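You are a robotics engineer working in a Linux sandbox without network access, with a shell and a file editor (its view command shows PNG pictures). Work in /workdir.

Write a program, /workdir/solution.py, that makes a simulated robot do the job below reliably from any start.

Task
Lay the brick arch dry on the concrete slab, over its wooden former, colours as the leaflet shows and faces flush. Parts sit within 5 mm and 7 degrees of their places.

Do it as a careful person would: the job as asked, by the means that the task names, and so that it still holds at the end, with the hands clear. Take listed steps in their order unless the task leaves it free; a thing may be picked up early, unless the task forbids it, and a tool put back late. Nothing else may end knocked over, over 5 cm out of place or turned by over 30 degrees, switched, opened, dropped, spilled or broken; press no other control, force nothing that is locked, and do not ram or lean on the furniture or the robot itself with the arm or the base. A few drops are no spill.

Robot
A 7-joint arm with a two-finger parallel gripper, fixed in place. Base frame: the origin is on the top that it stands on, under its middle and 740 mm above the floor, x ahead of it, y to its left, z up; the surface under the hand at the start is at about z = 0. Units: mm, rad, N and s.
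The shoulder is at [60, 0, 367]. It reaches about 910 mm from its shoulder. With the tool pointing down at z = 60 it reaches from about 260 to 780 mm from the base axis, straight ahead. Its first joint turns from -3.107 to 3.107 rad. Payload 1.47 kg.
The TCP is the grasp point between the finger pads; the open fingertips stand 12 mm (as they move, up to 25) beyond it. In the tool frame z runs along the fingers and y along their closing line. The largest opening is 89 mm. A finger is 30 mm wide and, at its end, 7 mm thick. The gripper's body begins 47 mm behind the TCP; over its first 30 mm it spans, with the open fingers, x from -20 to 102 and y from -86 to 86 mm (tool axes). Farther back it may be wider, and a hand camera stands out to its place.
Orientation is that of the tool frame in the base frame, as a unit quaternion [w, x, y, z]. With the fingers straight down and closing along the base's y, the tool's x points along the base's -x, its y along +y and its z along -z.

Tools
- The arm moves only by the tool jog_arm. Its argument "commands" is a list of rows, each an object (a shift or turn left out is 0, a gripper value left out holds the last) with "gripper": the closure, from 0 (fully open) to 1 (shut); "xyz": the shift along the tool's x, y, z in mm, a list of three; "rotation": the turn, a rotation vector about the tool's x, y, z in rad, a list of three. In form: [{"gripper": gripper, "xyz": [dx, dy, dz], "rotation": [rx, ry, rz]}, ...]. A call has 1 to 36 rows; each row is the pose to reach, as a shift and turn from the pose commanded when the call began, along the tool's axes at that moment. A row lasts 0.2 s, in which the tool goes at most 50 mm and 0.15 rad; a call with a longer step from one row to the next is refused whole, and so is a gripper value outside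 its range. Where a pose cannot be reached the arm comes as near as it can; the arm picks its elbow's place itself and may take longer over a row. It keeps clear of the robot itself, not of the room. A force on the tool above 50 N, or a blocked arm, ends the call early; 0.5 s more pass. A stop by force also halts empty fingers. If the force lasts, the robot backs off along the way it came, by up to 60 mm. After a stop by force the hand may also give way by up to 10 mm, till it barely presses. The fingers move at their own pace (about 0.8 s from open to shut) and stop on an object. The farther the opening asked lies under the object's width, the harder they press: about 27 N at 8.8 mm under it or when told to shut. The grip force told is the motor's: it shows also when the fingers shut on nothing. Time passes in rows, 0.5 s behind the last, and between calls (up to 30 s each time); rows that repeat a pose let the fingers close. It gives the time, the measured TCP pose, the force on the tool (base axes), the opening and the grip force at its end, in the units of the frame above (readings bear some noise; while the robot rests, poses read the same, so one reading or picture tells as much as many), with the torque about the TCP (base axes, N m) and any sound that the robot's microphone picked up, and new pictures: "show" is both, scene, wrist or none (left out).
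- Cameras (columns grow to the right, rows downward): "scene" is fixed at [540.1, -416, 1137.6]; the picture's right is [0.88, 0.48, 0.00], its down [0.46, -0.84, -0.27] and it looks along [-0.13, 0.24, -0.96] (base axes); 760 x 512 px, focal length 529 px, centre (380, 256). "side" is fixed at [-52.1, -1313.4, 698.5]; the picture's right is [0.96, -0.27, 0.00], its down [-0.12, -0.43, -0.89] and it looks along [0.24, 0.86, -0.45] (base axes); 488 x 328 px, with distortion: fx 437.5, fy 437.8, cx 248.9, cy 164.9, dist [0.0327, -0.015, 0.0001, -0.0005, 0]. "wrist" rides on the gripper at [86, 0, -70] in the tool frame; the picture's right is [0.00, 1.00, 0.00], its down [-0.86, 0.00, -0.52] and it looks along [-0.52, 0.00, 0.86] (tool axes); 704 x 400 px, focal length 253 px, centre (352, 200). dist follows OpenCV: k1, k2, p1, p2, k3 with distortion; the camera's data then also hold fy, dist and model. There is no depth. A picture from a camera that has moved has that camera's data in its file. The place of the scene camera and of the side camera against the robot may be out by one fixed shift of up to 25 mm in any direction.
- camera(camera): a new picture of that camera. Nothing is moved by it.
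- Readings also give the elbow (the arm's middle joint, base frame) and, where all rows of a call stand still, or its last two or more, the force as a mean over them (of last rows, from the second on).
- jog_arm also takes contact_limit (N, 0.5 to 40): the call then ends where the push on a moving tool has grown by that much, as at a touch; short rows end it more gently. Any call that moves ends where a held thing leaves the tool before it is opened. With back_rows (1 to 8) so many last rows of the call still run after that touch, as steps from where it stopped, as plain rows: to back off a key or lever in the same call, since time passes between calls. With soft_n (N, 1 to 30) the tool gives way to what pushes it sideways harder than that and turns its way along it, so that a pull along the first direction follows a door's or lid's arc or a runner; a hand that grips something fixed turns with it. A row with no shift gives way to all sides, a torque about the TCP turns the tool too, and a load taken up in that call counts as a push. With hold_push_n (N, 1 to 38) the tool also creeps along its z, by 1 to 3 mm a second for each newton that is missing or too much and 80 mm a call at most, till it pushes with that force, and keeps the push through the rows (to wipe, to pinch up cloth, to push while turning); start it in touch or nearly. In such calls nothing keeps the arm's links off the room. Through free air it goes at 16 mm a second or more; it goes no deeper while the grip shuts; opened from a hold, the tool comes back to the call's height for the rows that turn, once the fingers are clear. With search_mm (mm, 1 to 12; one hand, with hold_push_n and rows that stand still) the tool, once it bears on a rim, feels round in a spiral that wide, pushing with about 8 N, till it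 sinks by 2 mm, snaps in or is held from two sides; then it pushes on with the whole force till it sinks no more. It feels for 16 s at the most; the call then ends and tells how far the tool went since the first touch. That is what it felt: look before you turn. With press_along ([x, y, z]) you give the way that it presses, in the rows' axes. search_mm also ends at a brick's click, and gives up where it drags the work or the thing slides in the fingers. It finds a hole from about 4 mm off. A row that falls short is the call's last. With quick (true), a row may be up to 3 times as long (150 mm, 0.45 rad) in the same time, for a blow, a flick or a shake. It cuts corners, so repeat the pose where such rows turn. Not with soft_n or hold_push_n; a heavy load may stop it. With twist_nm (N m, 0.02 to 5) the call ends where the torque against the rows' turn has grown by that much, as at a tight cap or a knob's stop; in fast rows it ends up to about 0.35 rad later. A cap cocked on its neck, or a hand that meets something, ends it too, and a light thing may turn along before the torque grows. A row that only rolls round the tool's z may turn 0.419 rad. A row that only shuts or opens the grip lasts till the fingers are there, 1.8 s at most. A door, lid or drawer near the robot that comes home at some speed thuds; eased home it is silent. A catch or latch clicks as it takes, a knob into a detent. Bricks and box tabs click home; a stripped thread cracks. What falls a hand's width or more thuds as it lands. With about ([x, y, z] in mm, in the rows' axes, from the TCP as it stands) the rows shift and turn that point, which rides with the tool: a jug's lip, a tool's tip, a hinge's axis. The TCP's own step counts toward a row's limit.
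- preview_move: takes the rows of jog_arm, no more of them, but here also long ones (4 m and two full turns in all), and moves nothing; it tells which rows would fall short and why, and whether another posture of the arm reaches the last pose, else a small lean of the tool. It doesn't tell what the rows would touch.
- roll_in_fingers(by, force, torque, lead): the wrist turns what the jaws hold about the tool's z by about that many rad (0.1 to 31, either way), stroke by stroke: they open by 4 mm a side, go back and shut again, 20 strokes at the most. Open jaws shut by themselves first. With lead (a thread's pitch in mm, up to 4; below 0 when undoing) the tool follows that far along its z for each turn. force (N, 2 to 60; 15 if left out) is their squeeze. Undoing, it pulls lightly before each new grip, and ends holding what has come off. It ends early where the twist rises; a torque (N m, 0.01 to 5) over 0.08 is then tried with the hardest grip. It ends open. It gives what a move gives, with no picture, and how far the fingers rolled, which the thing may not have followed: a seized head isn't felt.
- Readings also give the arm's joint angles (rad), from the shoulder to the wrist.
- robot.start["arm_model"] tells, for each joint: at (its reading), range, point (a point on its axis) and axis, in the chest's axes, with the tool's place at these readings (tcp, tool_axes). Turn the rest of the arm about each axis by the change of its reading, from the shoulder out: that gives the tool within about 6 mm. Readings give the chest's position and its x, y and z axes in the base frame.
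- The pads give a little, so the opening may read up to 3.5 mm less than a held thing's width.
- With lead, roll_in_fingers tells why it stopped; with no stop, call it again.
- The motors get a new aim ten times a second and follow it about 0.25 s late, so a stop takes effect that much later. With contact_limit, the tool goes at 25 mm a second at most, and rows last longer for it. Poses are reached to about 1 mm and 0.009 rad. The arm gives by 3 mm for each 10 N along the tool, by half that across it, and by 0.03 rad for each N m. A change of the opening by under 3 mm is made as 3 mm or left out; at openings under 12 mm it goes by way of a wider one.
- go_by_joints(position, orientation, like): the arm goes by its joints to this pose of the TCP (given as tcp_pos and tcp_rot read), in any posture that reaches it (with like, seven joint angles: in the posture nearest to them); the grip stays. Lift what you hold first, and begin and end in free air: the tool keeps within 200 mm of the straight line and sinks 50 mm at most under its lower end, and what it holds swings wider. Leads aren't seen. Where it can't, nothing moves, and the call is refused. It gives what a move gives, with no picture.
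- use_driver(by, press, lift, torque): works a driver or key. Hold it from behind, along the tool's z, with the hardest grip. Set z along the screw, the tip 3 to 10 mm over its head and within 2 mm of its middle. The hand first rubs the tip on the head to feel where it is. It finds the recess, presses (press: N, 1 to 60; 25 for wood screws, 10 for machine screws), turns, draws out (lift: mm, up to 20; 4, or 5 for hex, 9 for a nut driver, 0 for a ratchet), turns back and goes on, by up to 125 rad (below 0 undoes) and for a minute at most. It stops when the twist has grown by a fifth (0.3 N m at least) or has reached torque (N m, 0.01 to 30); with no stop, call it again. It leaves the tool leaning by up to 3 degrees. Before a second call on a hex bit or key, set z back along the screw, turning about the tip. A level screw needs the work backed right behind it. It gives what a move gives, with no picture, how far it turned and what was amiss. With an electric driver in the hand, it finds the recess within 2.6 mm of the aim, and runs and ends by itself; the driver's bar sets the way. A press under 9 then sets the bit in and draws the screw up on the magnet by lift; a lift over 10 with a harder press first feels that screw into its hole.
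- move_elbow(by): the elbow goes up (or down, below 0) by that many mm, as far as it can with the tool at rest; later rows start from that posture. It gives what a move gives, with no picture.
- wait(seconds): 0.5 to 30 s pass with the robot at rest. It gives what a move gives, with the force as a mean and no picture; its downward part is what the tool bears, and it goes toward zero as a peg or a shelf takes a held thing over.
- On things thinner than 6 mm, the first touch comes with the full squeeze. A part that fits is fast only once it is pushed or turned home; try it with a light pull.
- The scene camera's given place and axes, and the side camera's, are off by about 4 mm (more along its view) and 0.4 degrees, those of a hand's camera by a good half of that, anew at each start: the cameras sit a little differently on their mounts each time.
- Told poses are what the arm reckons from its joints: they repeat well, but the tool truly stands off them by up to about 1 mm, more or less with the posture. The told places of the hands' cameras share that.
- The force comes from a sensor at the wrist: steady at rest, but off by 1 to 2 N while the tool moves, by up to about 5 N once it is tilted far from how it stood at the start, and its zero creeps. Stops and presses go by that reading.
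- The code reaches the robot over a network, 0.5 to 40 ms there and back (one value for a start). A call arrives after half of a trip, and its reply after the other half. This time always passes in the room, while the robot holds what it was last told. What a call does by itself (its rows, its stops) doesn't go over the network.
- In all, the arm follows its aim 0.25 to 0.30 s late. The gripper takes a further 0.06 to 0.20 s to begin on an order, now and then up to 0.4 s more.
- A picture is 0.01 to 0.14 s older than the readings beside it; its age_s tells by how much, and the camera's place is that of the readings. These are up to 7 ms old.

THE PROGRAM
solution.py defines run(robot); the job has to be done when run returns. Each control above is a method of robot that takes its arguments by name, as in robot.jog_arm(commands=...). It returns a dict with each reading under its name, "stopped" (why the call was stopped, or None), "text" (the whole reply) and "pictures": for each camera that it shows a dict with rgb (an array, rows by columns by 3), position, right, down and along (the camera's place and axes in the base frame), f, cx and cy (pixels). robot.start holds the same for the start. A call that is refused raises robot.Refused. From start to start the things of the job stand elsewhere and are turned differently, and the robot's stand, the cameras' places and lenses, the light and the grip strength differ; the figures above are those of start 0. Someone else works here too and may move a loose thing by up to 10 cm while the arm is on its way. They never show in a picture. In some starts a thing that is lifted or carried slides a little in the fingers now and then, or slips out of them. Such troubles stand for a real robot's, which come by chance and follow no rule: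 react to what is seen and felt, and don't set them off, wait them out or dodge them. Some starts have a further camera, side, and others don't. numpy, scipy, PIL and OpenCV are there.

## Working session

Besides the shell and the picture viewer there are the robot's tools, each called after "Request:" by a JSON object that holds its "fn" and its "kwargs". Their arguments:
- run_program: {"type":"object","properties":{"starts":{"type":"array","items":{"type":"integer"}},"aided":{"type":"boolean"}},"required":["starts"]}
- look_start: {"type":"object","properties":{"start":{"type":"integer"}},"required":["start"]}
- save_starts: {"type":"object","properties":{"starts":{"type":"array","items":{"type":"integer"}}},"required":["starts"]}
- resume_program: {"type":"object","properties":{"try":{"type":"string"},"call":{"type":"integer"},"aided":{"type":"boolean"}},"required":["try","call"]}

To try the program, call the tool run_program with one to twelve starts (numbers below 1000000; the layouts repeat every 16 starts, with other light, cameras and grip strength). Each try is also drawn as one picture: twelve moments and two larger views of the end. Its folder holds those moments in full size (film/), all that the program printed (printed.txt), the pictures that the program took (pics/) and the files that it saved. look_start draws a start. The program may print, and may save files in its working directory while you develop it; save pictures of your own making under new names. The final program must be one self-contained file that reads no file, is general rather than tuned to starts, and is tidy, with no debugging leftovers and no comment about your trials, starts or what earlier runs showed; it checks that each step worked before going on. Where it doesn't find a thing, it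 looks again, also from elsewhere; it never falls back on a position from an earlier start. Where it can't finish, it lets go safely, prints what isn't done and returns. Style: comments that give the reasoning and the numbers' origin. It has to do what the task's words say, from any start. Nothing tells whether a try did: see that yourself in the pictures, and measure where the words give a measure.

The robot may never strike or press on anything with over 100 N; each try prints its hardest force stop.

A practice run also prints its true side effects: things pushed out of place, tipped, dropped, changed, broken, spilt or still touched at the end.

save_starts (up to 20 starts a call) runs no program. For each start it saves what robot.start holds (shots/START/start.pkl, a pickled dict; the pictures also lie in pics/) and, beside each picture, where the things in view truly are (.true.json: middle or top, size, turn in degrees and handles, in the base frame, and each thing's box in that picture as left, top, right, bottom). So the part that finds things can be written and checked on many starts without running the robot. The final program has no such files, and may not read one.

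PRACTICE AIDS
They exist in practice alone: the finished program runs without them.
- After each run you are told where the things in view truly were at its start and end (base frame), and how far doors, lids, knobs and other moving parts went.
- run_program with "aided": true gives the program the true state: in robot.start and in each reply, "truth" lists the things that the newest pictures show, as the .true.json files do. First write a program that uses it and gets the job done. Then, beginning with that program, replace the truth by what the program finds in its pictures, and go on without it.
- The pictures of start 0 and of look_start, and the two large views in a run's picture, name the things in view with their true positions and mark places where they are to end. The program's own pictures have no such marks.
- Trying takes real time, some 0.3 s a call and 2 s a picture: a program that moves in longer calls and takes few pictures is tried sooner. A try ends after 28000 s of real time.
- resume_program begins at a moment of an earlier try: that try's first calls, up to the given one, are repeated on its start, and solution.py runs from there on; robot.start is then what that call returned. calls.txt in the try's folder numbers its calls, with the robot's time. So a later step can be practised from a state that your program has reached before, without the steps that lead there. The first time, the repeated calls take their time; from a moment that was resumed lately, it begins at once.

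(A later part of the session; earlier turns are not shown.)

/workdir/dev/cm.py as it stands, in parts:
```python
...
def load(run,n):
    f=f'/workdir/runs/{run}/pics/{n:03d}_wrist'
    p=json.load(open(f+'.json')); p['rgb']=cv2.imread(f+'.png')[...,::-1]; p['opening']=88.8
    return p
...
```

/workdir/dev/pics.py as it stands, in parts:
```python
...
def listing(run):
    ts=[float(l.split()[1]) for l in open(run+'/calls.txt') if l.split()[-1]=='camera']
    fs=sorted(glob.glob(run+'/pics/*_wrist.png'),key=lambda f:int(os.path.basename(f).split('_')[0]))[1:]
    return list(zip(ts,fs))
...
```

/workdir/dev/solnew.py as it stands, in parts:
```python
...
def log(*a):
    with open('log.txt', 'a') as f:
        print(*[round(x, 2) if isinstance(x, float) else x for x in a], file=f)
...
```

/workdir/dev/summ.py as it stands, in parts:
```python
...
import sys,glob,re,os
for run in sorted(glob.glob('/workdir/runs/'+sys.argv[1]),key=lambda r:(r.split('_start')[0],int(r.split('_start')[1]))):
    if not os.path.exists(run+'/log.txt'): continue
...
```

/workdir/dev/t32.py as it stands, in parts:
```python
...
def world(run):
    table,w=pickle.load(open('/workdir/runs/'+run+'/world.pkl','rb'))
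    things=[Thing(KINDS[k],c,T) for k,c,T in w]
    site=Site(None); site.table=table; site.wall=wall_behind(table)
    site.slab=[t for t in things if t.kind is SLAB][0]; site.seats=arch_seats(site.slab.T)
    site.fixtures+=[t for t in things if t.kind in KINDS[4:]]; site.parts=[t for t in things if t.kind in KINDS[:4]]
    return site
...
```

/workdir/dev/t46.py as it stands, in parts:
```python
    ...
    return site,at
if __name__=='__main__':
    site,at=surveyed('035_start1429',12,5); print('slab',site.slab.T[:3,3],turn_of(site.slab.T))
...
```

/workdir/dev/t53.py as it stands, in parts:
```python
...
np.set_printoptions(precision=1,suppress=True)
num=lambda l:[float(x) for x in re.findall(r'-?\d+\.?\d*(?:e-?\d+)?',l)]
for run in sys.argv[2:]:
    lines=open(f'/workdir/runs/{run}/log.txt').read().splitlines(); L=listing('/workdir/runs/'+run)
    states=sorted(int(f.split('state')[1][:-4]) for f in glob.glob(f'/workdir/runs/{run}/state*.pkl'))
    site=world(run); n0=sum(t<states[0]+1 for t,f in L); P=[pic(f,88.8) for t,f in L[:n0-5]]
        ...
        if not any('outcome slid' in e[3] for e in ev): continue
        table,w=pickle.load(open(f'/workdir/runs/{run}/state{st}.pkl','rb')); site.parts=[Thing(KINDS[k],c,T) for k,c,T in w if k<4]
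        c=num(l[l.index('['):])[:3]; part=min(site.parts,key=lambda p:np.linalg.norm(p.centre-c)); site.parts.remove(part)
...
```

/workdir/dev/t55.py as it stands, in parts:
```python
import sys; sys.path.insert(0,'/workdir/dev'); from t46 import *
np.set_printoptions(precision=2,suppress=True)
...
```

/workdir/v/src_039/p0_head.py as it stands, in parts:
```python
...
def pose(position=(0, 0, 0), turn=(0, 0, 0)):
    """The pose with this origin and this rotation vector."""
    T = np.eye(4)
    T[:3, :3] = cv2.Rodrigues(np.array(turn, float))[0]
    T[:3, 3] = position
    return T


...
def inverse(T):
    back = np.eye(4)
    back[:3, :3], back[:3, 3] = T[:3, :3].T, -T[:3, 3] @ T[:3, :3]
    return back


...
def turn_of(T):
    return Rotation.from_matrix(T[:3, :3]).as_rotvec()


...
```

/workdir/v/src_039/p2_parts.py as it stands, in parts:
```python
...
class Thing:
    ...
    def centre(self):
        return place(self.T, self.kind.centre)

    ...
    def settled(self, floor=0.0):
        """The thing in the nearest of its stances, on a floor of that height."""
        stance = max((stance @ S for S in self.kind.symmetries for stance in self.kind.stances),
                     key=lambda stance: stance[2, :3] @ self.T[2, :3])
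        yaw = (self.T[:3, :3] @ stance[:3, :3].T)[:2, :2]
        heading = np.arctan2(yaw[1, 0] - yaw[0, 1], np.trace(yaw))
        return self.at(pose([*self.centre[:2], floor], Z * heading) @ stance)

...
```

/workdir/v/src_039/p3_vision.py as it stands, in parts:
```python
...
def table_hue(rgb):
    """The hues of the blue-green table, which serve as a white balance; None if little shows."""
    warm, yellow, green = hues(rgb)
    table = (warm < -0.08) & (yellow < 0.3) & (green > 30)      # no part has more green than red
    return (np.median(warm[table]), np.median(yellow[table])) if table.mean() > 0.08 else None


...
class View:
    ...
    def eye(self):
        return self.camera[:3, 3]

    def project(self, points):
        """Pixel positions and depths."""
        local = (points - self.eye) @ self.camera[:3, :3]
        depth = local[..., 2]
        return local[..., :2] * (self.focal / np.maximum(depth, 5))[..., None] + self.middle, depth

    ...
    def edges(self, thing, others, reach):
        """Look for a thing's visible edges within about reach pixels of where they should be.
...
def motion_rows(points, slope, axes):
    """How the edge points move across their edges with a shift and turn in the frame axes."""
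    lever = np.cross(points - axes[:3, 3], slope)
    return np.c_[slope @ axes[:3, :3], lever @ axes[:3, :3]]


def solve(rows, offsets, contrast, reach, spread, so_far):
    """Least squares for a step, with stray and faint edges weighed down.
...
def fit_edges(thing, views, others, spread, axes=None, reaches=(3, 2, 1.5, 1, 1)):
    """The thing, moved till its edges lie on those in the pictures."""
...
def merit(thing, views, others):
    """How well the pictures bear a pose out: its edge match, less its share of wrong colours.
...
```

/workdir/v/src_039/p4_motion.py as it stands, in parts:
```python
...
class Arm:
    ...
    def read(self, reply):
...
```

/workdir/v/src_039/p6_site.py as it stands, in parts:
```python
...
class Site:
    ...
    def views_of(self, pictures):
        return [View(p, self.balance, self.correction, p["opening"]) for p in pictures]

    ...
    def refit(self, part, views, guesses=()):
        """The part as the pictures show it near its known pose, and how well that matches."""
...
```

```bash
cd /workdir && cat src/p2_parts.py | sed -n 1,208p
```

```text
# ---------------------------------------------------------------------------------------------
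# The parts and the arch
# ---------------------------------------------------------------------------------------------

TABLE, GREY, BEIGE, RED, UNSEEN = range(5)
COLOUR_NAMES = {GREY: "grey", BEIGE: "beige", RED: "red"}


class Kind:
    """A shape, with the ways it may rest and the half turns that leave it the same.

    The solids are what pictures are matched with; bulk only hides things and is in the way.
    Leanings are further ways to be found lying, in which it is never set down. Each hold is a
    solid, a point in it and the axis along which the fingers may close there.
    """

    def __init__(self, name, solids, downs=(), half_turns=(Z,), bulk=(), lines=(), centre=None,
                 holds=None, leanings=()):
        self.name, self.solids, self.lines = name, solids, lines
        self.holds = holds or [(solids[0], solids[0].middle, axis) for axis in (X, Y, Z)]
        self.body = [*solids, *bulk]
        self.corners = np.vstack([s.corners for s in solids])
        self.centre = solids[0].middle if centre is None else np.array(centre, float)
        self.radius = np.linalg.norm(self.corners - self.centre, axis=1).max()
        self.extent = max(np.linalg.norm(s.corners - self.centre, axis=1).max() for s in self.body)
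        self.symmetries = [np.eye(4)] + [pose(turn=axis * np.pi) for axis in half_turns]
        self.stances = [self.resting_on(unit(np.array(down, float))) for down in downs]
        self.leanings = [self.resting_on(unit(np.array(down, float))) for down in leanings]

    def skin(self):
        return np.vstack([solid.skin(10) for solid in self.solids])

    def resting_on(self, down):
        """The pose with that direction downward, on z = 0, with the centre over the origin."""
        axis = np.cross(down, -Z)
        T = pose(turn=(unit(axis) if axis.any() else Y) * np.arccos(-down[2]))
        return shifted(T, -np.r_[place(T, self.centre)[:2], place(T, self.corners)[:, 2].min()])


class Thing:
    def __init__(self, kind, colour, T):
        self.kind, self.colour, self.T = kind, colour, T

    def __str__(self):
        return self.kind.name if self.kind is FORMER else (
            f"{COLOUR_NAMES[self.colour]} {self.kind.name}")

    @property
    def centre(self):
        return place(self.T, self.kind.centre)

    def at(self, T):
        return Thing(self.kind, self.colour, T)

    def distance(self, points):
        local = place(inverse(self.T), points)
        return np.min([s.distance(local) for s in self.kind.body], 0)

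    def hides(self, eye, points, grow):
        back = inverse(self.T)
        eye, points = place(back, eye), place(back, points)
        return np.any([s.hides(eye, points, grow) for s in self.kind.body], 0)

    def settled(self, floor=0.0):
        """The thing in the nearest of its stances, on a floor of that height."""
        stance = max((stance @ S for S in self.kind.symmetries for stance in self.kind.stances),
                     key=lambda stance: stance[2, :3] @ self.T[2, :3])
        yaw = (self.T[:3, :3] @ stance[:3, :3].T)[:2, :2]
        heading = np.arctan2(yaw[1, 0] - yaw[0, 1], np.trace(yaw))
        return self.at(pose([*self.centre[:2], floor], Z * heading) @ stance)

    def error_to(self, goal):
        """How far it is off the goal, in mm and rad, whichever way round it lies."""
        turn = min(apart(self.T @ S, goal)[1] for S in self.kind.symmetries)
        return np.array([np.linalg.norm(self.centre - place(goal, self.kind.centre)), turn])


# Sizes of the kit, measured in pictures. Nine wedges of 20 degrees make a half ring, 85 mm in
# radius to their inner faces, on two piers of three straight bricks.
HALF_WEDGE = 10 * DEG
INNER_RADIUS, WEDGE_LENGTH, KEY_LENGTH, COURSE, DEPTH = 85.0, 66.0, 84.0, 30.0, 50.0
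SPRINGING = 3 * COURSE
PIER_MIDDLE = 120.3
SLAB_THICKNESS = 20.0


def wedge_kind(name, length):
    """A wedge: z runs from its narrow end to its wide one, y through the arch."""
    narrow, wide = np.tan(HALF_WEDGE) * (INNER_RADIUS + np.array([0, length])) - 0.1
    outline = [(side * x, z * length / 2) for side in (1, -1) for x, z in ((narrow, -1), (wide, 1))]
    flank = (np.cos(HALF_WEDGE), 0, -np.sin(HALF_WEDGE))
    return Kind(name, [Prism(outline, -DEPTH / 2, DEPTH / 2)], downs=[-Z, flank, Z, Y],
                centre=(0, 0, length / 6 * (wide - narrow) / (wide + narrow)))


def former_kind():
    """A half disc of nine facets on two legs; the origin is between the feet."""
    angles = 2 * HALF_WEDGE * np.arange(10)
    disc = Prism(np.c_[86.0 * np.cos(angles), SPRINGING + 86.0 * np.sin(angles)], -22, 22)
    legs = [box(x - 15, x + 15, -22, 22, 0, SPRINGING) for x in (-54, 54)]
    facets = [np.array([np.cos(a), 0, np.sin(a)]) for a in angles[1:] - HALF_WEDGE]
    holds = [(disc, SPRINGING * Z + 58 * facet, Y) for facet in facets]
    holds += [(leg, (leg.middle[0], 0, z), X) for leg in legs for z in (45, 60)]
    # It may have fallen on something, with its crown or its feet raised, or rolled on to a facet.
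    fallen = [(0, np.sin(a * DEG), -np.cos(a * DEG)) for a in (58, 73, 106)] + facets[:5]
    return Kind("wooden former", [disc, *legs], downs=[-Z, Y], leanings=fallen,
                centre=(0, 0, 103), holds=holds)


def slab_kind():
    """The origin is the middle of the top, on which a line is drawn round each pier's place."""
    lines = []
    for side in (1, -1):
        c = [(side * (PIER_MIDDLE + x), y, 0) for x, y in
             ((-34.6, -25.5), (34.6, -25.5), (34.6, 25.5), (-34.6, 25.5))]
        lines += zip(c, c[1:] + c[:1])
    sockets = [box(x - 20, x + 20, -27, 27, 0, 17) for x in (-54, 54)]
    lugs = box(-204, 204, -13, 13, -SLAB_THICKNESS, -11)
    return Kind("slab", [box(-180, 180, -60, 60, -SLAB_THICKNESS, 0)], downs=[-Z],
                bulk=[*sockets, lugs], lines=np.array(lines))


def leaflet_kind():
    """A board of 420 by 300 mm that leans back by 30 degrees, toward +x, on a ribbed foot."""
    board = Prism([(0, 5.6), (152.7, 263.8), (155.3, 262.3), (2.6, 4.1)], -210, 210)
    foot = Prism([(0, 0), (150, 255), (195, 0)], -210, 210)
    kind = Kind("leaflet", [board], half_turns=(), bulk=[foot], centre=(30, 0, 50))
    kind.stances = [pose([-30, 0, 0])]
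    return kind


STRAIGHT = Kind("straight brick", [box(-34, 34, -DEPTH / 2, DEPTH / 2, -COURSE / 2, COURSE / 2)],
                downs=[-Z, Y, X], half_turns=(X, Y, Z))
WEDGE = wedge_kind("wedge brick", WEDGE_LENGTH)
KEYSTONE = wedge_kind("keystone", KEY_LENGTH)
FORMER, SLAB, LEAFLET = former_kind(), slab_kind(), leaflet_kind()
SLAB_WITH_FORMER = Kind("slab", SLAB.solids + FORMER.solids, bulk=SLAB.body[1:], lines=SLAB.lines)
PART_KINDS = [STRAIGHT, WEDGE, KEYSTONE, FORMER]
SORTS = [(BEIGE, [FORMER]), (RED, [STRAIGHT, WEDGE]), (BEIGE, [STRAIGHT, WEDGE]),
         (GREY, [KEYSTONE])]

# The robot's own plate with its turntable, the flange and its plugs; its column and its mast.
STAND = Thing(Kind("stand", [box(-138, 138, -131, 216, 66, 101)], bulk=[
    box(-125, 125, -52, 52, 0, 66), box(-52, 52, -125, 125, 0, 66), box(-90, 90, -90, 90, 0, 66),
    box(-5, 125, -65, 65, 101, 112), box(-40, 10, -30, 30, 101, 150)]), GREY, np.eye(4))
COLUMN = Thing(Kind("column", [
    box(8, 112, -52, 52, 112, 430), box(-130, -66, 128, 192, 101, 1200)]), GREY, np.eye(4))

# The leaflet's steps 3 to 9, two bricks each, from the slab upward.
COURSE_COLOURS = [RED, BEIGE, RED, BEIGE, RED, BEIGE, RED]

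# The task allows 5 mm and 7 degrees; the rest is left for the camera's error.
GOOD_FIT = np.array([3.8, 5.5 * DEG])


class Seat(Thing):
    """Where a part is to end, and the way by which it leaves there without rubbing."""

    def __init__(self, kind, colour, T, way_out):
        super().__init__(kind, colour, T)
        self.way_out = unit(np.array(way_out, float))

    def suits(self, part):
        return part.kind is self.kind and part.colour == self.colour


def arch_seats(slab):
    """The seats in the leaflet's order: the former, both sides course by course, the keystone."""
    def ring(angle, length):
        return pose(Z * SPRINGING, Y * (np.pi / 2 - angle)) @ pose(Z * (INNER_RADIUS + length / 2))

    seats = [Seat(FORMER, BEIGE, slab, Z)]
    for course, colour in enumerate(COURSE_COLOURS):
        for half in (slab, slab @ pose(turn=Z * np.pi)):
            if course < 3:      # slightly from outside, past the former's widest point
                T = half @ pose([PIER_MIDDLE, 0, COURSE * (course + 0.5)])
                seats.append(Seat(STRAIGHT, colour, T, T[:3, :3] @ (0.3, 0, 1)))
            else:               # between the former and the brick below
                T = half @ ring((2 * course - 5) * HALF_WEDGE, WEDGE_LENGTH)
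                seats.append(Seat(WEDGE, colour, T, T[:3, :3] @ (-1, 0, 0.8)))
    return seats + [Seat(KEYSTONE, GREY, slab @ ring(np.pi / 2, KEY_LENGTH), Z)]


def hand_at(tool, opening):
    """The gripper as a thing, from the told measures and from pictures of it.

    First come the two fingers and their links, which are 55 mm long, so that the tips advance as
    they close; then the body, the camera on its bracket, and the block across from the camera.
    """
    half, tip = opening / 2, fingertip(opening)
    blade = np.array([(0, 0), (7, 0), (15, -10), (16, -50), (0, -50)]) + (half, tip)
    link = [*np.array([(2, -41), (15, -41)]) + (half, tip), (54 + 0.72 * half, -44),
            (54 + 0.72 * half, -62), (52, -90), (14, -90), (14, -74)]
    solids = [Prism(np.array(outline) * [side, 1], -width, width)
              for outline, width in ((blade, 15), (link, 19)) for side in (1, -1)]
    solids += [box(-53, 53, -23, 23, -80, -45), box(-53, 53, -36, 36, -150, -80),
               box(-15, 15, -108, -72, -100, -58), box(-8, 8, -90, -36, -126, -88),
               box(-15, 15, 36, 57, -118, -81)]
    # Prisms are drawn out along y, so this frame's x is the closing line.
    return Thing(Kind("hand", solids), GREY, tool @ pose(turn=Z * np.pi / 2))


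def fingertip(opening):
    """How far the fingertips stand beyond the TCP: 12 mm when open, 25 mm at most."""
    return np.sqrt(55.0 ** 2 - (35.5 - (FULL_OPENING - opening) / 2) ** 2) - 30.0
```

```bash
cd /workdir && for r in runs/037_* runs/038_*; do n=${r##*start}; echo "$((n%16)) $n $(grep -a 'refit grey keystone' $r/log.txt | sed -E 's/.*keystone (\[[^]]*\]) moved (\[[^]]*\]).*match ([0-9.]+) (True|False)/\1 \3 \4;/' | tr -s ' ' | tr '\n' ' ' | cut -c1-200)"; done | sort -n; ls shots | head -30; ls shots/0
```

```text
0 1504 [512.72 153.37 46.32] 0.82 True; [366.64 -66.33 242.71] 0.95 False; 
1 1505 [169.21 336.51 46.45] 0.79 True; [304.83 112.05 242.14] 0.92 False; 
2 1506 [439.35 600.27 46.19] 0.88 True; [305.82 161.1 242.49] 0.95 False; 
3 1507 [792.21 85.89 46.05] 0.97 True; [434.9 3.26 241.97] 0.94 False; 
3 1523 [791.96 86.84 46.26] 0.82 True; [683.42 250.52 46.18] 0.86 True; [682.24 251.17 46.35] 0.78 True; [434.36 2.32 241.84] 0.95 False; 
4 1508 [696.38 467.09 46.5 ] 0.76 True; [586.57 343.75 43.71] 0.95 False; [587.45 346.1 46.53] 0.86 True; [434.08 2.38 241.59] 0.94 False; 
4 1524 [696.73 466.93 46.45] 0.9 True; [601.39 335.8 46.67] 0.89 True; [600.95 336.1 46.51] 0.97 True; [435.38 3.81 244.36] 0.95 False; 
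5 1509 [566.07 17.69 46.43] 0.84 True; [365.32 -66.81 242.03] 0.95 False; 
6 1510 [172.5 631.5 46.31] 0.79 True; [306.48 109.86 241.96] 0.95 False; 
7 1511 [396.92 712.28 46.05] 0.96 True; [484.6 37.56 46.22] 0.72 True; [484.25 37.98 46.44] 0.95 True; [ 455.76 -363.43 46.54] 0.89 True; [ 455.76 -363.33 46.6 ] 0.79 True; [306.51 211.03 243.15] 0.96 False;
7 1527 [397.02 714.61 46.18] 0.96 True; [397.39 712.62 46.71] 0.96 True; [176.6 657.16 46.2 ] 0.97 True; [177.71 657.17 46.44] 0.95 True; [305.41 209.73 242.77] 0.94 False; 
8 1512 [212.51 616.14 46.66] 0.96 True; [303.78 209.31 244.61] 0.93 False; 
8 1528 [213.71 615.38 46.39] 0.88 True; [306.51 208.16 243.53] 0.95 False; 
9 1513 [246.04 457.68 46.65] 0.8 True; [304.53 112.36 243.21] 0.94 False; 
10 1450 [708.47 256.97 46.5 ] 0.9 True; [362.88 -68.82 243.09] 0.95 False; 
10 1514 [710.78 255.89 46.39] 0.8 True; [365.44 -68.94 242.08] 0.95 False; 
11 1515 [153.12 268.86 46.39] 0.74 True; [305.4 210.98 238.77] 0.96 False; 
11 1531 [152.5 266.99 46.3 ] 0.89 True; [303.71 209.62 242.45] 0.94 False; 
12 1516 [186.79 379.22 46.34] 0.85 True; [ 355.07 -264.94 46.3 ] 0.83 True; [ 354.94 -264.9 46.27] 0.76 True; [304.98 110.11 241.68] 0.95 False; 
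13 1517 [775.9 200.17 46.55] 0.95 True; [436.88 4.43 243.73] 0.95 False; 
13 1533 [775.66 200.36 46.31] 0.68 True; [ 262.16 -329.93 46.32] 0.68 True; [ 262.27 -330.01 46.38] 0.65 True; [435.57 4.94 240.13] 0.94 False; 
14 1518 [167.12 713.66 46.52] 0.89 True; [306.08 212.26 242.64] 0.94 False; 
15 1519 [615.56 268.99 46.41] 0.93 True; [364.58 -66.54 242.96] 0.94 False; 
15 1535 [615.13 268.97 46.56] 0.86 True; [364.66 -65.5 242.61] 0.94 False; 
0
1
10
1003
11
12
123456
13
14
15
16
17
2
20
24
29
3
36
4
5
5005
52
6
7
77777
8
9
999999
pics
start.pkl
```

```bash
cd /workdir && ls shots/0/pics; python3 - <<'E'
import json,glob
for s in (0,1,13,29,1003,77777):
    seen={}
    for f in glob.glob(f'/workdir/shots/{s}/pics/*.true.json'):
        d=json.load(open(f))
        d=d if isinstance(d,list) else d.get('things',d)
        for t in d:
            seen[t['name']]={k:v for k,v in t.items() if k not in('box','name')}
    print(s)
    k=0
    for n,v in seen.items():
        if 'key' in n or 'slab' in n or 'former' in n or (s==0): print('  ',n,v)
E
```

```text
000_scene.json
000_scene.png
000_scene.true.json
000_side.json
000_side.png
000_side.true.json
000_wrist.json
000_wrist.png
000_wrist.true.json
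0
   wooden former {'centre': [22.0, -223.0, 87.0], 'size': [169.0, 44.0, 175.0], 'yaw': 28.0, 'tilt': 0, 'foot_top_z': [0.0, 175.0]}
   red straight brick {'centre': [689.0, 100.0, 15.0], 'size': [68.0, 50.0, 30.0], 'yaw': 25.0, 'tilt': 0, 'foot_top_z': [0.0, 30.0]}
   beige straight brick {'centre': [625.0, -41.0, 15.0], 'size': [68.0, 50.0, 30.0], 'yaw': 117.0, 'tilt': 0, 'foot_top_z': [0.0, 30.0]}
   beige wedge brick {'centre': [586.0, 306.0, 33.0], 'size': [53.0, 50.0, 66.0], 'yaw': 108.0, 'tilt': 0, 'foot_top_z': [0.0, 66.0]}
   red wedge brick {'centre': [408.0, 173.0, 33.0], 'size': [53.0, 50.0, 66.0], 'yaw': -48.0, 'tilt': 0, 'foot_top_z': [0.0, 66.0]}
   grey keystone {'centre': [512.0, 153.0, 42.0], 'size': [59.0, 50.0, 84.0], 'yaw': 148.0, 'tilt': 0, 'foot_top_z': [0.0, 84.0]}
1
   wooden former {'centre': [197.0, -271.0, 87.0], 'size': [169.0, 44.0, 175.0], 'yaw': 84.0, 'tilt': 0, 'foot_top_z': [0.0, 175.0]}
   grey keystone {'centre': [170.0, 337.0, 42.0], 'size': [59.0, 50.0, 84.0], 'yaw': 73.0, 'tilt': 0, 'foot_top_z': [0.0, 84.0]}
13
   wooden former {'centre': [390.0, -156.0, 87.0], 'size': [169.0, 44.0, 175.0], 'yaw': -139.0, 'tilt': 0, 'foot_top_z': [0.0, 175.0]}
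   grey keystone {'centre': [775.0, 198.0, 42.0], 'size': [59.0, 50.0, 84.0], 'yaw': -136.0, 'tilt': 0, 'foot_top_z': [0.0, 84.0]}
29
   wooden former {'centre': [390.0, -156.0, 87.0], 'size': [169.0, 44.0, 175.0], 'yaw': -139.0, 'tilt': 0, 'foot_top_z': [0.0, 175.0]}
   grey keystone {'centre': [775.0, 199.0, 42.0], 'size': [59.0, 50.0, 84.0], 'yaw': -136.0, 'tilt': 0, 'foot_top_z': [0.0, 84.0]}
1003
   wooden former {'centre': [222.0, -183.0, 87.0], 'size': [169.0, 44.0, 175.0], 'yaw': -81.0, 'tilt': 0, 'foot_top_z': [0.0, 175.0]}
   grey keystone {'centre': [153.0, 269.0, 42.0], 'size': [59.0, 50.0, 84.0], 'yaw': 128.0, 'tilt': 0, 'foot_top_z': [0.0, 84.0]}
77777
   wooden former {'centre': [197.0, -271.0, 87.0], 'size': [169.0, 44.0, 175.0], 'yaw': 84.0, 'tilt': 0, 'foot_top_z': [0.0, 175.0]}
   grey keystone {'centre': [170.0, 337.0, 42.0], 'size': [59.0, 50.0, 84.0], 'yaw': 73.0, 'tilt': 0, 'foot_top_z': [0.0, 84.0]}
```

```bash
cd /workdir; cat dev/meas.py | head -40
```

```text
import sys,pickle
exec(open('/workdir/src/p0_head.py').read())
from scipy.optimize import least_squares
np.set_printoptions(precision=2,suppress=True,linewidth=150)
def cam(p): return frame(p['position'],p['right'],p['down'],p['along'])
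def proj(C,f,P):
    c=place(inverse(C),P); return c[:,:2]/c[:,2:]*f+[351.5,199.5]
def samples(solids,T,C,lines=(),occl=()):
    eye=place(inverse(T),C[:3,3]); out=[]
    for k,s in enumerate(solids):
        front=s.normals@eye>s.offsets
        for e,(a,b,f,g) in enumerate(s.edges):
            if front[f] or front[g]:
                out+=[(k,e,t) for t in np.linspace(.1,.9,max(3,int(np.linalg.norm(s.corners[a]-s.corners[b])/4)))]
    for e in range(len(lines)): out+=[(-1,e,t) for t in np.linspace(.1,.9,12)]
    P,D=pts(solids,lines,out)
    ok=np.ones(len(P),bool)
    for s in solids: ok&=~s.hides(eye,P,-.2)
    for s in occl: ok&=~s.hides(eye,P,1)
    for k,s in enumerate(solids):
        for j,s2 in enumerate(solids):
            if j!=k: ok&=~((np.array([o[0] for o in out])==k)&(s2.distance(P)<.1))
    return [o for o,v in zip(out,ok) if v]
def pts(solids,lines,S):
    A=np.array([lines[e][0] if k<0 else solids[k].corners[solids[k].edges[e,0]] for k,e,t in S],float)
    B=np.array([lines[e][1] if k<0 else solids[k].corners[solids[k].edges[e,1]] for k,e,t in S],float)
    t=np.array([s[2] for s in S])[:,None]
    return A+(B-A)*t,unit(B-A)
def measure(img,uv,n,ridge,sig):
    s=np.arange(-3*sig-2,3*sig+2.01,.5); t=np.c_[-n[:,1],n[:,0]]
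    prof=0
    for o in(-1.5,0,1.5):
        m=(uv[:,None]+n[:,None]*s[None,:,None]+t[:,None]*o).astype(np.float32)
        prof=prof+cv2.remap(img,m[...,0],m[...,1],cv2.INTER_CUBIC,borderMode=cv2.BORDER_REPLICATE)/3
    g=np.linalg.norm(prof[:,4:]-prof[:,:-4],axis=2)
    g1=np.linalg.norm(prof[:,3:-1]-prof[:,1:-3],axis=2)
    r=(prof[:,4:]+prof[:,:-4]-2*prof[:,2:-2]).sum(2).clip(0)
    g=np.where(ridge[:,None],r,g); s=s[2:-2]
    peak=np.zeros_like(g,bool); peak[:,1:-1]=(g[:,1:-1]>=g[:,2:])&(g[:,1:-1]>g[:,:-2])
    i=(g*peak*np.exp(-s**2/2/sig**2)).argmax(1).clip(1,len(s)-2); k=np.arange(len(i))
```

Request:
{"fn": "save_starts", "kwargs": {"starts": [1533,1515,1517,1508,1505,1510]}}

```text
shots/1533: start.pkl, pics/000_scene.true.json, pics/000_wrist.true.json, pics/000_side.true.json
shots/1515: start.pkl, pics/000_scene.true.json, pics/000_wrist.true.json, pics/000_side.true.json
shots/1517: start.pkl, pics/000_scene.true.json, pics/000_wrist.true.json, pics/000_side.true.json
shots/1508: start.pkl, pics/000_scene.true.json, pics/000_wrist.true.json, pics/000_side.true.json
shots/1505: start.pkl, pics/000_scene.true.json, pics/000_wrist.true.json, pics/000_side.true.json
shots/1510: start.pkl, pics/000_scene.true.json, pics/000_wrist.true.json, pics/000_side.true.json
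```

```bash
cd /workdir && python3 - <<'E'
import json,glob,pickle
for s in (1533,1515,1517,1508,1505,1510):
    seen={}
    for f in glob.glob(f'/workdir/shots/{s}/pics/*.true.json'):
        d=json.load(open(f))
        d=d if isinstance(d,list) else d.get('things',d)
        for t in d:
            seen[t['name']]={k:v for k,v in t.items() if k not in('box','name')}
    print(s,[v for n,v in seen.items() if 'key' in n], json.load(open(f'/workdir/shots/{s}/pics/000_wrist.json')))
E
cat > dev/t56.py <<'E'
# height and match with z free, for each hover picture of a dev run
import sys,re,glob; sys.path.insert(0,'/workdir/dev'); from t46 import *
np.set_printoptions(precision=1,suppress=True)
num=lambda l:[float(x) for x in re.findall(r'-?\d+\.?\d*(?:e-?\d+)?',l)]
def hovers(run):
    lines=open(f'/workdir/runs/{run}/log.txt',errors='ignore').read().splitlines(); L=listing('/workdir/runs/'+run)
    states=sorted(int(f.split('state')[1][:-4]) for f in glob.glob(f'/workdir/runs/{run}/state*.pkl'))
    site=world(run); n0=sum(t<states[0]+1 for t,f in L); P=[pic(f,88.8) for t,f in L[:n0-5]]
    site.balance=np.median([h for h in (table_hue(p['rgb']) for p in P) if h],0)
    v=num([l for l in lines if l.startswith('slab')][0]); site.correction=pose(v[6:9],np.array(v[9:12])/1000)
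    at=lambda t,o: site.views_of([pic(min(L,key=lambda p:(p[0]<t-.15,abs(p[0]-t)))[1],o)])[0]
    moves=[]; t=0; w=0
    for l in lines:
        s=l.split()
        if s[:1]==['jog']: t=float(s[2] if s[1]=='swing' else s[1]); w=float(s[s.index('w')+1])
        if s[:1]==['MOVE']: moves.append((l,[]))
        elif moves and s[:1] in(['held'],['slid?'],['outcome'],['refit'],['at']): moves[-1][1].append((s[0],t,w,l))
    for st,(l,ev) in zip(states,moves):
        if not ev or ev[0][0]!='refit': continue
        table,w=pickle.load(open(f'/workdir/runs/{run}/state{st}.pkl','rb')); site.parts=[Thing(KINDS[k],c,T) for k,c,T in w if k<4]
        c=num(l[l.index('['):])[:3]; part=min(site.parts,key=lambda p:np.linalg.norm(p.centre-c))
        yield site,part,at(ev[0][1],ev[0][2]),ev
if __name__=='__main__':
  for run in sys.argv[2:]:
    out={}
    for site,part,view,ev in hovers(run):
        if not site.settled(part): continue
        seen,m=site.refit(part,[view]); others=[o for o in site.visible if o is not part]
        f=fit_edges(seen,[view],others,np.array([20,20,5,.003,.003,.5]),reaches=(5,3,2,1.5,1,1))
        out.setdefault(part.kind.name[:5]+('^' if part.centre[2]>30 else '_'),[]).append((f.centre[2]-site.settled(part).centre[2],m,merit(f,[view],others)))
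    print(run,'mount z',site.correction[2,3].round(1),' | '.join(f'{k} {len(v)} dz {np.mean(v,0)[0]:.1f}±{np.std(v,0)[0]:.1f} m {np.min(v,0)[1]:.2f}>{np.min(v,0)[2]:.2f}' for k,v in sorted(out.items())),flush=True)
E
python3 dev/t56.py solnew $(cd runs; ls -d 038_*)
```

```text
1533 [{'centre': [775.0, 199.0, 42.0], 'size': [59.0, 50.0, 84.0], 'yaw': -136.0, 'tilt': 0, 'foot_top_z': [0.0, 84.0]}] {'position': [372.4, 65.5, 423.3], 'right': [0.0019, 1.0, 0.0012], 'down': [0.8549, -0.0023, 0.5188], 'along': [0.5188, 0.0001, -0.8549], 'f': 252.9, 'cx': 352.0, 'cy': 200.0, 'age_s': 0.079}
1515 [{'centre': [153.0, 269.0, 42.0], 'size': [59.0, 50.0, 84.0], 'yaw': 128.0, 'tilt': 0, 'foot_top_z': [0.0, 84.0]}] {'position': [295.7, 90.5, 438.7], 'right': [0.0022, 1.0, 0.0002], 'down': [0.8554, -0.0021, 0.5179], 'along': [0.5179, -0.0009, -0.8554], 'f': 252.9, 'cx': 352.0, 'cy': 200.0, 'age_s': 0.043}
1517 [{'centre': [775.0, 199.0, 42.0], 'size': [59.0, 50.0, 84.0], 'yaw': -136.0, 'tilt': 0, 'foot_top_z': [0.0, 84.0]}] {'position': [372.6, -69.8, 374.0], 'right': [-0.0024, 1.0, 0.0017], 'down': [0.8557, 0.0012, 0.5173], 'along': [0.5173, 0.0027, -0.8557], 'f': 252.9, 'cx': 352.0, 'cy': 200.0, 'age_s': 0.028}
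1508 [{'centre': [696.0, 468.0, 42.0], 'size': [59.0, 50.0, 84.0], 'yaw': -47.0, 'tilt': 0, 'foot_top_z': [0.0, 84.0]}] {'position': [225.2, -221.3, 386.3], 'right': [0.0005, 1.0, -0.0014], 'down': [0.8556, 0.0003, 0.5176], 'along': [0.5176, -0.0014, -0.8556], 'f': 252.9, 'cx': 352.0, 'cy': 200.0, 'age_s': 0.049}
1505 [{'centre': [170.0, 337.0, 42.0], 'size': [59.0, 50.0, 84.0], 'yaw': 73.0, 'tilt': 0, 'foot_top_z': [0.0, 84.0]}] {'position': [369.6, -81.7, 413.7], 'right': [-0.0018, 1.0, 0.0011], 'down': [0.8557, 0.001, 0.5174], 'along': [0.5174, 0.0019, -0.8557], 'f': 252.9, 'cx': 352.0, 'cy': 200.0, 'age_s': 0.048}
1510 [{'centre': [172.0, 632.0, 42.0], 'size': [59.0, 50.0, 84.0], 'yaw': -32.0, 'tilt': 0, 'foot_top_z': [0.0, 84.0]}] {'position': [76.9, 420.8, 334.2], 'right': [0.0006, 1.0, 0.0005], 'down': [0.8561, -0.0008, 0.5169], 'along': [0.5169, 0.0002, -0.8561], 'f': 252.9, 'cx': 352.0, 'cy': 200.0, 'age_s': 0.052}
038_start1515 mount z -3.0 keyst^ 1 dz -4.3±0.0 m 0.74>0.94 | strai_ 6 dz -2.9±0.2 m 0.84>0.96 | wedge^ 4 dz -2.8±0.4 m 0.89>0.92 | wedge_ 4 dz -2.9±0.3 m 0.71>0.96 | woode^ 1 dz -1.9±0.0 m 0.87>0.97
038_start1516 mount z -3.2 keyst^ 2 dz -2.2±0.3 m 0.76>0.92 | strai_ 6 dz -0.9±0.3 m 0.78>0.90 | wedge^ 4 dz -1.1±0.2 m 0.77>0.75 | wedge_ 4 dz -1.4±0.4 m 0.84>0.94 | woode^ 1 dz -0.2±0.0 m 0.97>0.97
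038_start1517 mount z 3.1 keyst^ 1 dz -0.3±0.0 m 0.95>0.95 | strai_ 7 dz 1.5±0.4 m 0.96>0.96 | wedge^ 4 dz 1.3±0.3 m 0.81>0.79 | wedge_ 5 dz 1.2±0.4 m 0.93>0.93 | woode^ 1 dz 2.0±0.0 m 0.91>0.97
038_start1518 mount z -1.7 keyst^ 1 dz -5.0±0.0 m 0.89>0.80 | strai_ 9 dz -0.4±0.2 m 0.94>0.95 | wedge^ 4 dz -0.4±0.4 m 0.95>0.95 | wedge_ 7 dz 0.0±0.4 m 0.78>0.77 | woode^ 1 dz 0.5±0.0 m 0.97>0.97
038_start1519 mount z -3.9 keyst^ 1 dz -1.8±0.0 m 0.93>0.96 | strai_ 6 dz -0.7±0.2 m 0.94>0.96 | wedge^ 4 dz -0.9±0.2 m 0.95>0.95 | wedge_ 5 dz -1.0±0.1 m 0.96>0.96 | woode^ 1 dz -0.0±0.0 m 0.97>0.97
038_start1523 mount z -0.5 keyst^ 2 dz -2.7±0.3 m 0.78>0.94 | strai_ 7 dz -0.5±0.4 m 0.96>0.96 | wedge^ 4 dz -0.6±0.3 m 0.90>0.95 | wedge_ 4 dz -0.6±0.3 m 0.91>0.91 | woode^ 1 dz 0.1±0.0 m 0.97>0.97
038_start1524 mount z -0.8 keyst^ 2 dz -1.4±0.6 m 0.89>0.96 | strai_ 7 dz 0.0±0.2 m 0.96>0.96 | wedge^ 4 dz 0.1±0.3 m 0.94>0.94 | wedge_ 6 dz -0.0±0.4 m 0.96>0.96
038_start1527 mount z 1.3 keyst^ 3 dz -0.9±0.7 m 0.95>0.93 | strai_ 8 dz -0.2±0.2 m 0.93>0.93 | wedge^ 4 dz -0.4±0.1 m 0.82>0.92 | wedge_ 4 dz -0.2±0.4 m 0.94>0.95 | woode^ 1 dz 0.3±0.0 m 0.97>0.97
038_start1528 mount z 4.4 keyst^ 1 dz -1.8±0.0 m 0.88>0.95 | strai_ 8 dz 0.0±0.5 m 0.96>0.96 | wedge^ 5 dz -0.3±0.3 m 0.93>0.94 | wedge_ 5 dz -0.2±0.3 m 0.95>0.95 | woode^ 1 dz 0.6±0.0 m 0.97>0.97
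038_start1531 mount z -5.8 keyst^ 1 dz -1.1±0.0 m 0.89>0.88 | strai_ 8 dz 0.6±0.3 m 0.92>0.93 | wedge^ 4 dz 0.1±0.3 m 0.94>0.94 | wedge_ 4 dz 0.2±0.3 m 0.92>0.92 | woode^ 1 dz 0.3±0.0 m 0.97>0.97
038_start1533 mount z -3.0 keyst^ 2 dz -3.8±0.4 m 0.64>0.91 | strai_ 9 dz -1.7±0.6 m 0.79>0.95 | wedge^ 7 dz -2.3±0.3 m 0.70>0.95 | wedge_ 7 dz -1.8±0.4 m 0.93>0.93 | woode^ 1 dz -1.5±0.0 m 0.88>0.97
038_start1535 mount z -2.3 keyst^ 1 dz -1.9±0.0 m 0.86>0.96 | strai_ 6 dz -0.1±0.2 m 0.96>0.96 | wedge^ 4 dz -0.6±0.3 m 0.95>0.95 | wedge_ 5 dz -0.6±0.2 m 0.96>0.96 | woode^ 1 dz 0.4±0.0 m 0.97>0.97
```

```bash
cd /workdir && cat > dev/t57.py <<'E'
# does a focal-length (or radial) error explain the heights measured at hover?
import sys; sys.path.insert(0,'/workdir/dev'); from t56 import *
np.set_printoptions(precision=2,suppress=True)
def calibrate2(views, things, others, correction, fs):
    spread = np.r_[[2.5,2.5,4], [0.004] * 3, np.tile([0.4] * 3 + [0.001] * 3, len(views)),
                   np.tile([20, 20, 0.7, 0.002, 0.002, 0.5], len(things)),fs,[1e-6]*5]
    so_far = np.r_[correction[:3, 3], turn_of(correction), np.zeros(len(spread) - 6)]
    axes = [pose(thing.centre) for thing in things]
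    starts = [inverse(A) @ thing.T for A, thing in zip(axes, things)]
    for reach in (4, 3, 2, 1.5, 1, 1, None):
        mount, *shifts = [pose(v[:3], v[3:]) for v in so_far.reshape(-1, 6)]
        for view, own in zip(views, shifts):
            view.camera = view.told @ mount @ (own if reach else np.eye(4)); view.focal=252.9*(1+so_far[-6])
        for thing, A, start, shift in zip(things, axes, starts, shifts[len(views):]):
            thing.T = A @ shift @ start
        if reach is None:
            return mount,so_far[-6]
        found = []
        for (i, view), (k, thing) in itertools.product(enumerate(views), enumerate(things)):
            points, slope, offsets, contrast, _ = view.edges(thing, [*things, *others], reach)
            rows = np.zeros((len(points), len(spread) // 6, 6))
            rows[:, 0] = rows[:, 1 + i] = -motion_rows(points, slope, view.camera)
            rows[:, 1 + len(views) + k] = motion_rows(points, slope, axes[k])
            rows[:,-1,0]=-(slope@view.camera[:3,2])*view.project(points)[1]
            found.append((rows.reshape(len(points), len(spread)), offsets, contrast))
        so_far = so_far + solve(*map(np.concatenate, zip(*found)), reach, spread, so_far)
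def survey_views(run,site):
    L=listing('/workdir/runs/'+run); st=min(int(f.split('state')[1][:-4]) for f in glob.glob(f'/workdir/runs/{run}/state*.pkl'))
    return site.views_of([pic(f,88.8) for t,f in L if t<st+1])
if __name__=='__main__':
  for run in sys.argv[2:]:
    H=[(part,view,[o for o in site.visible if o is not part]) for site,part,view,ev in hovers(run) if site.settled(part)]
    site=next(hovers(run))[0]; print(run,'was',site.correction[:3,3],site.slab.T[2,3].round(2))
    for fs,withparts in ((1e-6,0),(0.02,0),(1e-6,1),(0.02,1)):
        views=survey_views(run,site); slab=site.slab.at(site.slab.T); parts=[p.at(p.settled().T) for p in site.parts]
        things=[slab]+(parts if withparts else [])
        mount,df=calibrate2(views,things,[t for t in site.fixtures if t is not site.slab]+([] if withparts else parts),site.correction,fs)
        out={}
        for part,view,others in H[::2]+H[-1:]:
            view.camera=view.told@mount; view.focal=252.9*(1+df)
            f=fit_edges(part.settled(),[view],[o for o in others],np.array([20,20,5,.003,.003,.5]),reaches=(6,5,3,2,1.5,1,1))
            out.setdefault(part.kind.name[:5],[]).append(f.centre[2]-part.settled().centre[2])
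        print('   ',fs,withparts,mount[:3,3],'df%',round(df*100,2),'slab z',slab.T[2,3].round(2),{k:round(float(np.median(v)),1) for k,v in sorted(out.items())},flush=True)
E
python3 dev/t57.py solnew 038_start1515 038_start1517 038_start1533 038_start1531 038_start1528 038_start1516
```

```text
038_start1515 was [ 2.45 -0.52 -3.  ] 18.72
    1e-06 0 [ 2.41 -0.34 -3.42] df% -0.0 slab z 19.17 {'keyst': -3.9, 'strai': -2.5, 'wedge': -2.5, 'woode': -1.5}
    0.02 0 [ 2.2   0.07 -0.47] df% -0.73 slab z 19.33 {'keyst': -5.6, 'strai': -3.6, 'wedge': -3.9, 'woode': -2.8}
    1e-06 1 [ 2.64  0.09 -5.6 ] df% -0.0 slab z 21.16 {'keyst': -1.7, 'strai': -0.7, 'wedge': -0.7, 'woode': 0.6}
    0.02 1 [ 2.64  0.09 -5.58] df% -0.0 slab z 21.16 {'keyst': -1.7, 'strai': -0.7, 'wedge': -0.7, 'woode': 0.6}
038_start1517 was [ 0.82 -0.77  3.07] 23.1
    1e-06 0 [ 0.79 -1.02  3.6 ] df% -0.0 slab z 22.52 {'keyst': -0.9, 'strai': 0.9, 'wedge': 0.6}
    0.02 0 [ 0.76 -0.91  4.38] df% -0.2 slab z 22.55 {'keyst': -1.1, 'strai': 0.6, 'wedge': 0.1}
    1e-06 1 [ 0.6  -1.55  4.59] df% 0.0 slab z 21.73 {'keyst': -1.9, 'strai': -0.0, 'wedge': -0.5}
    0.02 1 [ 0.59 -1.61  4.08] df% 0.13 slab z 21.73 {'keyst': -1.7, 'strai': 0.2, 'wedge': -0.2}
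038_start1533 was [ 0.62  1.54 -3.02] 19.33
    1e-06 0 [ 0.67  1.73 -3.66] df% 0.0 slab z 19.99 {'keyst': -3.6, 'strai': -1.0, 'wedge': -1.5}
    0.02 0 [ 0.68  1.72 -3.72] df% 0.02 slab z 19.99 {'keyst': -3.6, 'strai': -1.0, 'wedge': -1.5}
    1e-06 1 [ 0.49  1.84 -4.63] df% 0.0 slab z 21.28 {'keyst': -2.7, 'strai': -0.1, 'wedge': -0.6}
    0.02 1 [ 0.49  1.69 -5.94] df% 0.34 slab z 21.25 {'keyst': -2.1, 'strai': 0.4, 'wedge': -0.1}
038_start1531 was [-2.16 -0.68 -5.79] 22.06
    1e-06 0 [-2.21 -0.58 -6.4 ] df% -0.0 slab z 22.73 {'keyst': -0.6, 'strai': 1.0, 'wedge': 0.5, 'woode': 0.9}
    0.02 0 [-2.24 -0.54 -6.02] df% -0.09 slab z 22.75 {'keyst': -0.8, 'strai': 0.8, 'wedge': 0.3, 'woode': 0.7}
    1e-06 1 [-1.54 -1.24 -5.31] df% 0.0 slab z 21.62 {'keyst': -1.8, 'strai': -0.2, 'wedge': -0.7, 'woode': -0.4}
    0.02 1 [-1.58 -1.6  -7.17] df% 0.46 slab z 21.62 {'keyst': -1.3, 'strai': 0.4, 'wedge': 0.2, 'woode': 0.4}
038_start1528 was [ 1.07 -1.49  4.4 ] 21.79
    1e-06 0 [ 1.01 -1.6   4.8 ] df% -0.0 slab z 21.39 {'keyst': -2.2, 'strai': -0.8, 'wedge': -0.7, 'woode': 0.2}
    0.02 0 [ 0.9  -1.34  6.8 ] df% -0.5 slab z 21.49 {'keyst': -3.1, 'strai': -1.2, 'wedge': -1.5, 'woode': -0.7}
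    1e-06 1 [ 1.1  -1.96  4.49] df% 0.0 slab z 21.49 {'keyst': -2.1, 'strai': -0.9, 'wedge': -0.7, 'woode': 0.3}
    0.02 1 [ 1.07 -2.09  3.81] df% 0.17 slab z 21.49 {'keyst': -1.8, 'strai': -0.8, 'wedge': -0.5, 'woode': 0.6}
038_start1516 was [-1.34  1.98 -3.18] 20.32
    1e-06 0 [-1.3   2.17 -3.77] df% -0.0 slab z 20.95 {'keyst': -1.9, 'strai': -0.2, 'wedge': -0.6, 'woode': 0.4}
    0.02 0 [-1.29  2.24 -3.16] df% -0.15 slab z 20.98 {'keyst': -2.2, 'strai': -0.5, 'wedge': -1.0, 'woode': 0.1}
    1e-06 1 [-1.48  1.64 -3.94] df% 0.0 slab z 21.23 {'keyst': -2.0, 'strai': -0.3, 'wedge': -0.4, 'woode': 0.3}
    0.02 1 [-1.5   1.43 -4.94] df% 0.24 slab z 21.24 {'keyst': -1.5, 'strai': 0.1, 'wedge': 0.2, 'woode': 0.7}
```

```bash
cd /workdir; for r in runs/03[0-8]_*; do [ -f $r/log.txt ] && grep -a '^slab' $r/log.txt | head -1; done | sed -E 's/\[ */[/g' | awk '{print $4}' | tr -d ']' | sort -n | tr '\n' ' '; ls runs/001* runs/002* | head -30; grep -l -a "foot_top_z" -r runs --include=*.txt --include=*.json | head
```

```text
18.72 19.33 20.1 20.23 20.31 20.32 20.42 20.63 20.71 20.79 20.93 20.94 20.94 21.1 21.19 21.21 21.26 21.37 21.38 21.41 21.53 21.54 21.65 21.79 22.06 22.06 22.07 22.12 22.22 22.24 22.31 22.44 23.1 24.01 runs/002_start4:
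pics
runs/034_start1411/printed.txt
runs/033_start1411/printed.txt
runs/009_start1/log.txt
runs/004_start0/printed.txtls: cannot access 'runs/001*': No such file or directory
```

```bash
cd /workdir && grep -a "foot_top_z" runs/033_start1411/printed.txt | head -2 | cut -c1-1500; echo; grep -a "foot_top_z" runs/009_start1/log.txt | tail -1 | cut -c1-1500
```

```text
[{'name': 'grey keystone', 'centre': [845.0, 168.0, 22.0], 'size': [59.0, 50.0, 84.0], 'yaw': -124.0, 'tilt': 80, 'foot_top_z': [-15.0, 58.0]}]

{'stopped': None, 'text': 'every row is in reach', 'every row is in reach': '', 'truth': [{'name': 'wooden former', 'centre': [197.0, -271.0, 87.0], 'size': [169.0, 44.0, 175.0], 'yaw': 84.0, 'tilt': 0, 'foot_top_z': [0.0, 175.0]}, {'name': 'red straight brick', 'centre': [510.0, 138.0, 15.0], 'size': [68.0, 50.0, 30.0], 'yaw': -74.0, 'tilt': 0, 'foot_top_z': [0.0, 30.0]}, {'name': 'red straight brick', 'centre': [419.0, 160.0, 15.0], 'size': [68.0, 50.0, 30.0], 'yaw': -62.0, 'tilt': 0, 'foot_top_z': [0.0, 30.0]}, {'name': 'beige straight brick', 'centre': [458.0, 23.0, 15.0], 'size': [68.0, 50.0, 30.0], 'yaw': 64.0, 'tilt': 0, 'foot_top_z': [0.0, 30.0]}, {'name': 'beige straight brick', 'centre': [477.0, 393.0, 15.0], 'size': [68.0, 50.0, 30.0], 'yaw': -82.0, 'tilt': 0, 'foot_top_z': [0.0, 30.0]}, {'name': 'red straight brick', 'centre': [462.0, -167.0, 15.0], 'size': [68.0, 50.0, 30.0], 'yaw': -68.0, 'tilt': 0, 'foot_top_z': [0.0, 30.0]}, {'name': 'red straight brick', 'centre': [438.0, 256.0, 15.0], 'size': [68.0, 50.0, 30.0], 'yaw': -33.0, 'tilt': 0, 'foot_top_z': [0.0, 30.0]}, {'name': 'beige wedge brick', 'centre': [315.0, -133.0, 20.0], 'size': [53.0, 50.0, 66.0], 'yaw': 85.0, 'tilt': 80, 'foot_top_z': [-11.0, 52.0]}, {'name': 'beige wedge brick', 'centre': [299.0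, 403.0, 20.0], 'size': [53.0, 50.0, 66.0], 'yaw': 73.0, 'tilt': 80, 'foot_top_z': [-11.0, 52.0]}, {'name': 'red wedge brick', 'centre': [302.0, -262.0, 20.0], 'size': [53.0, 50.0, 66.0], 'yaw': 106.0, 'tilt':
```

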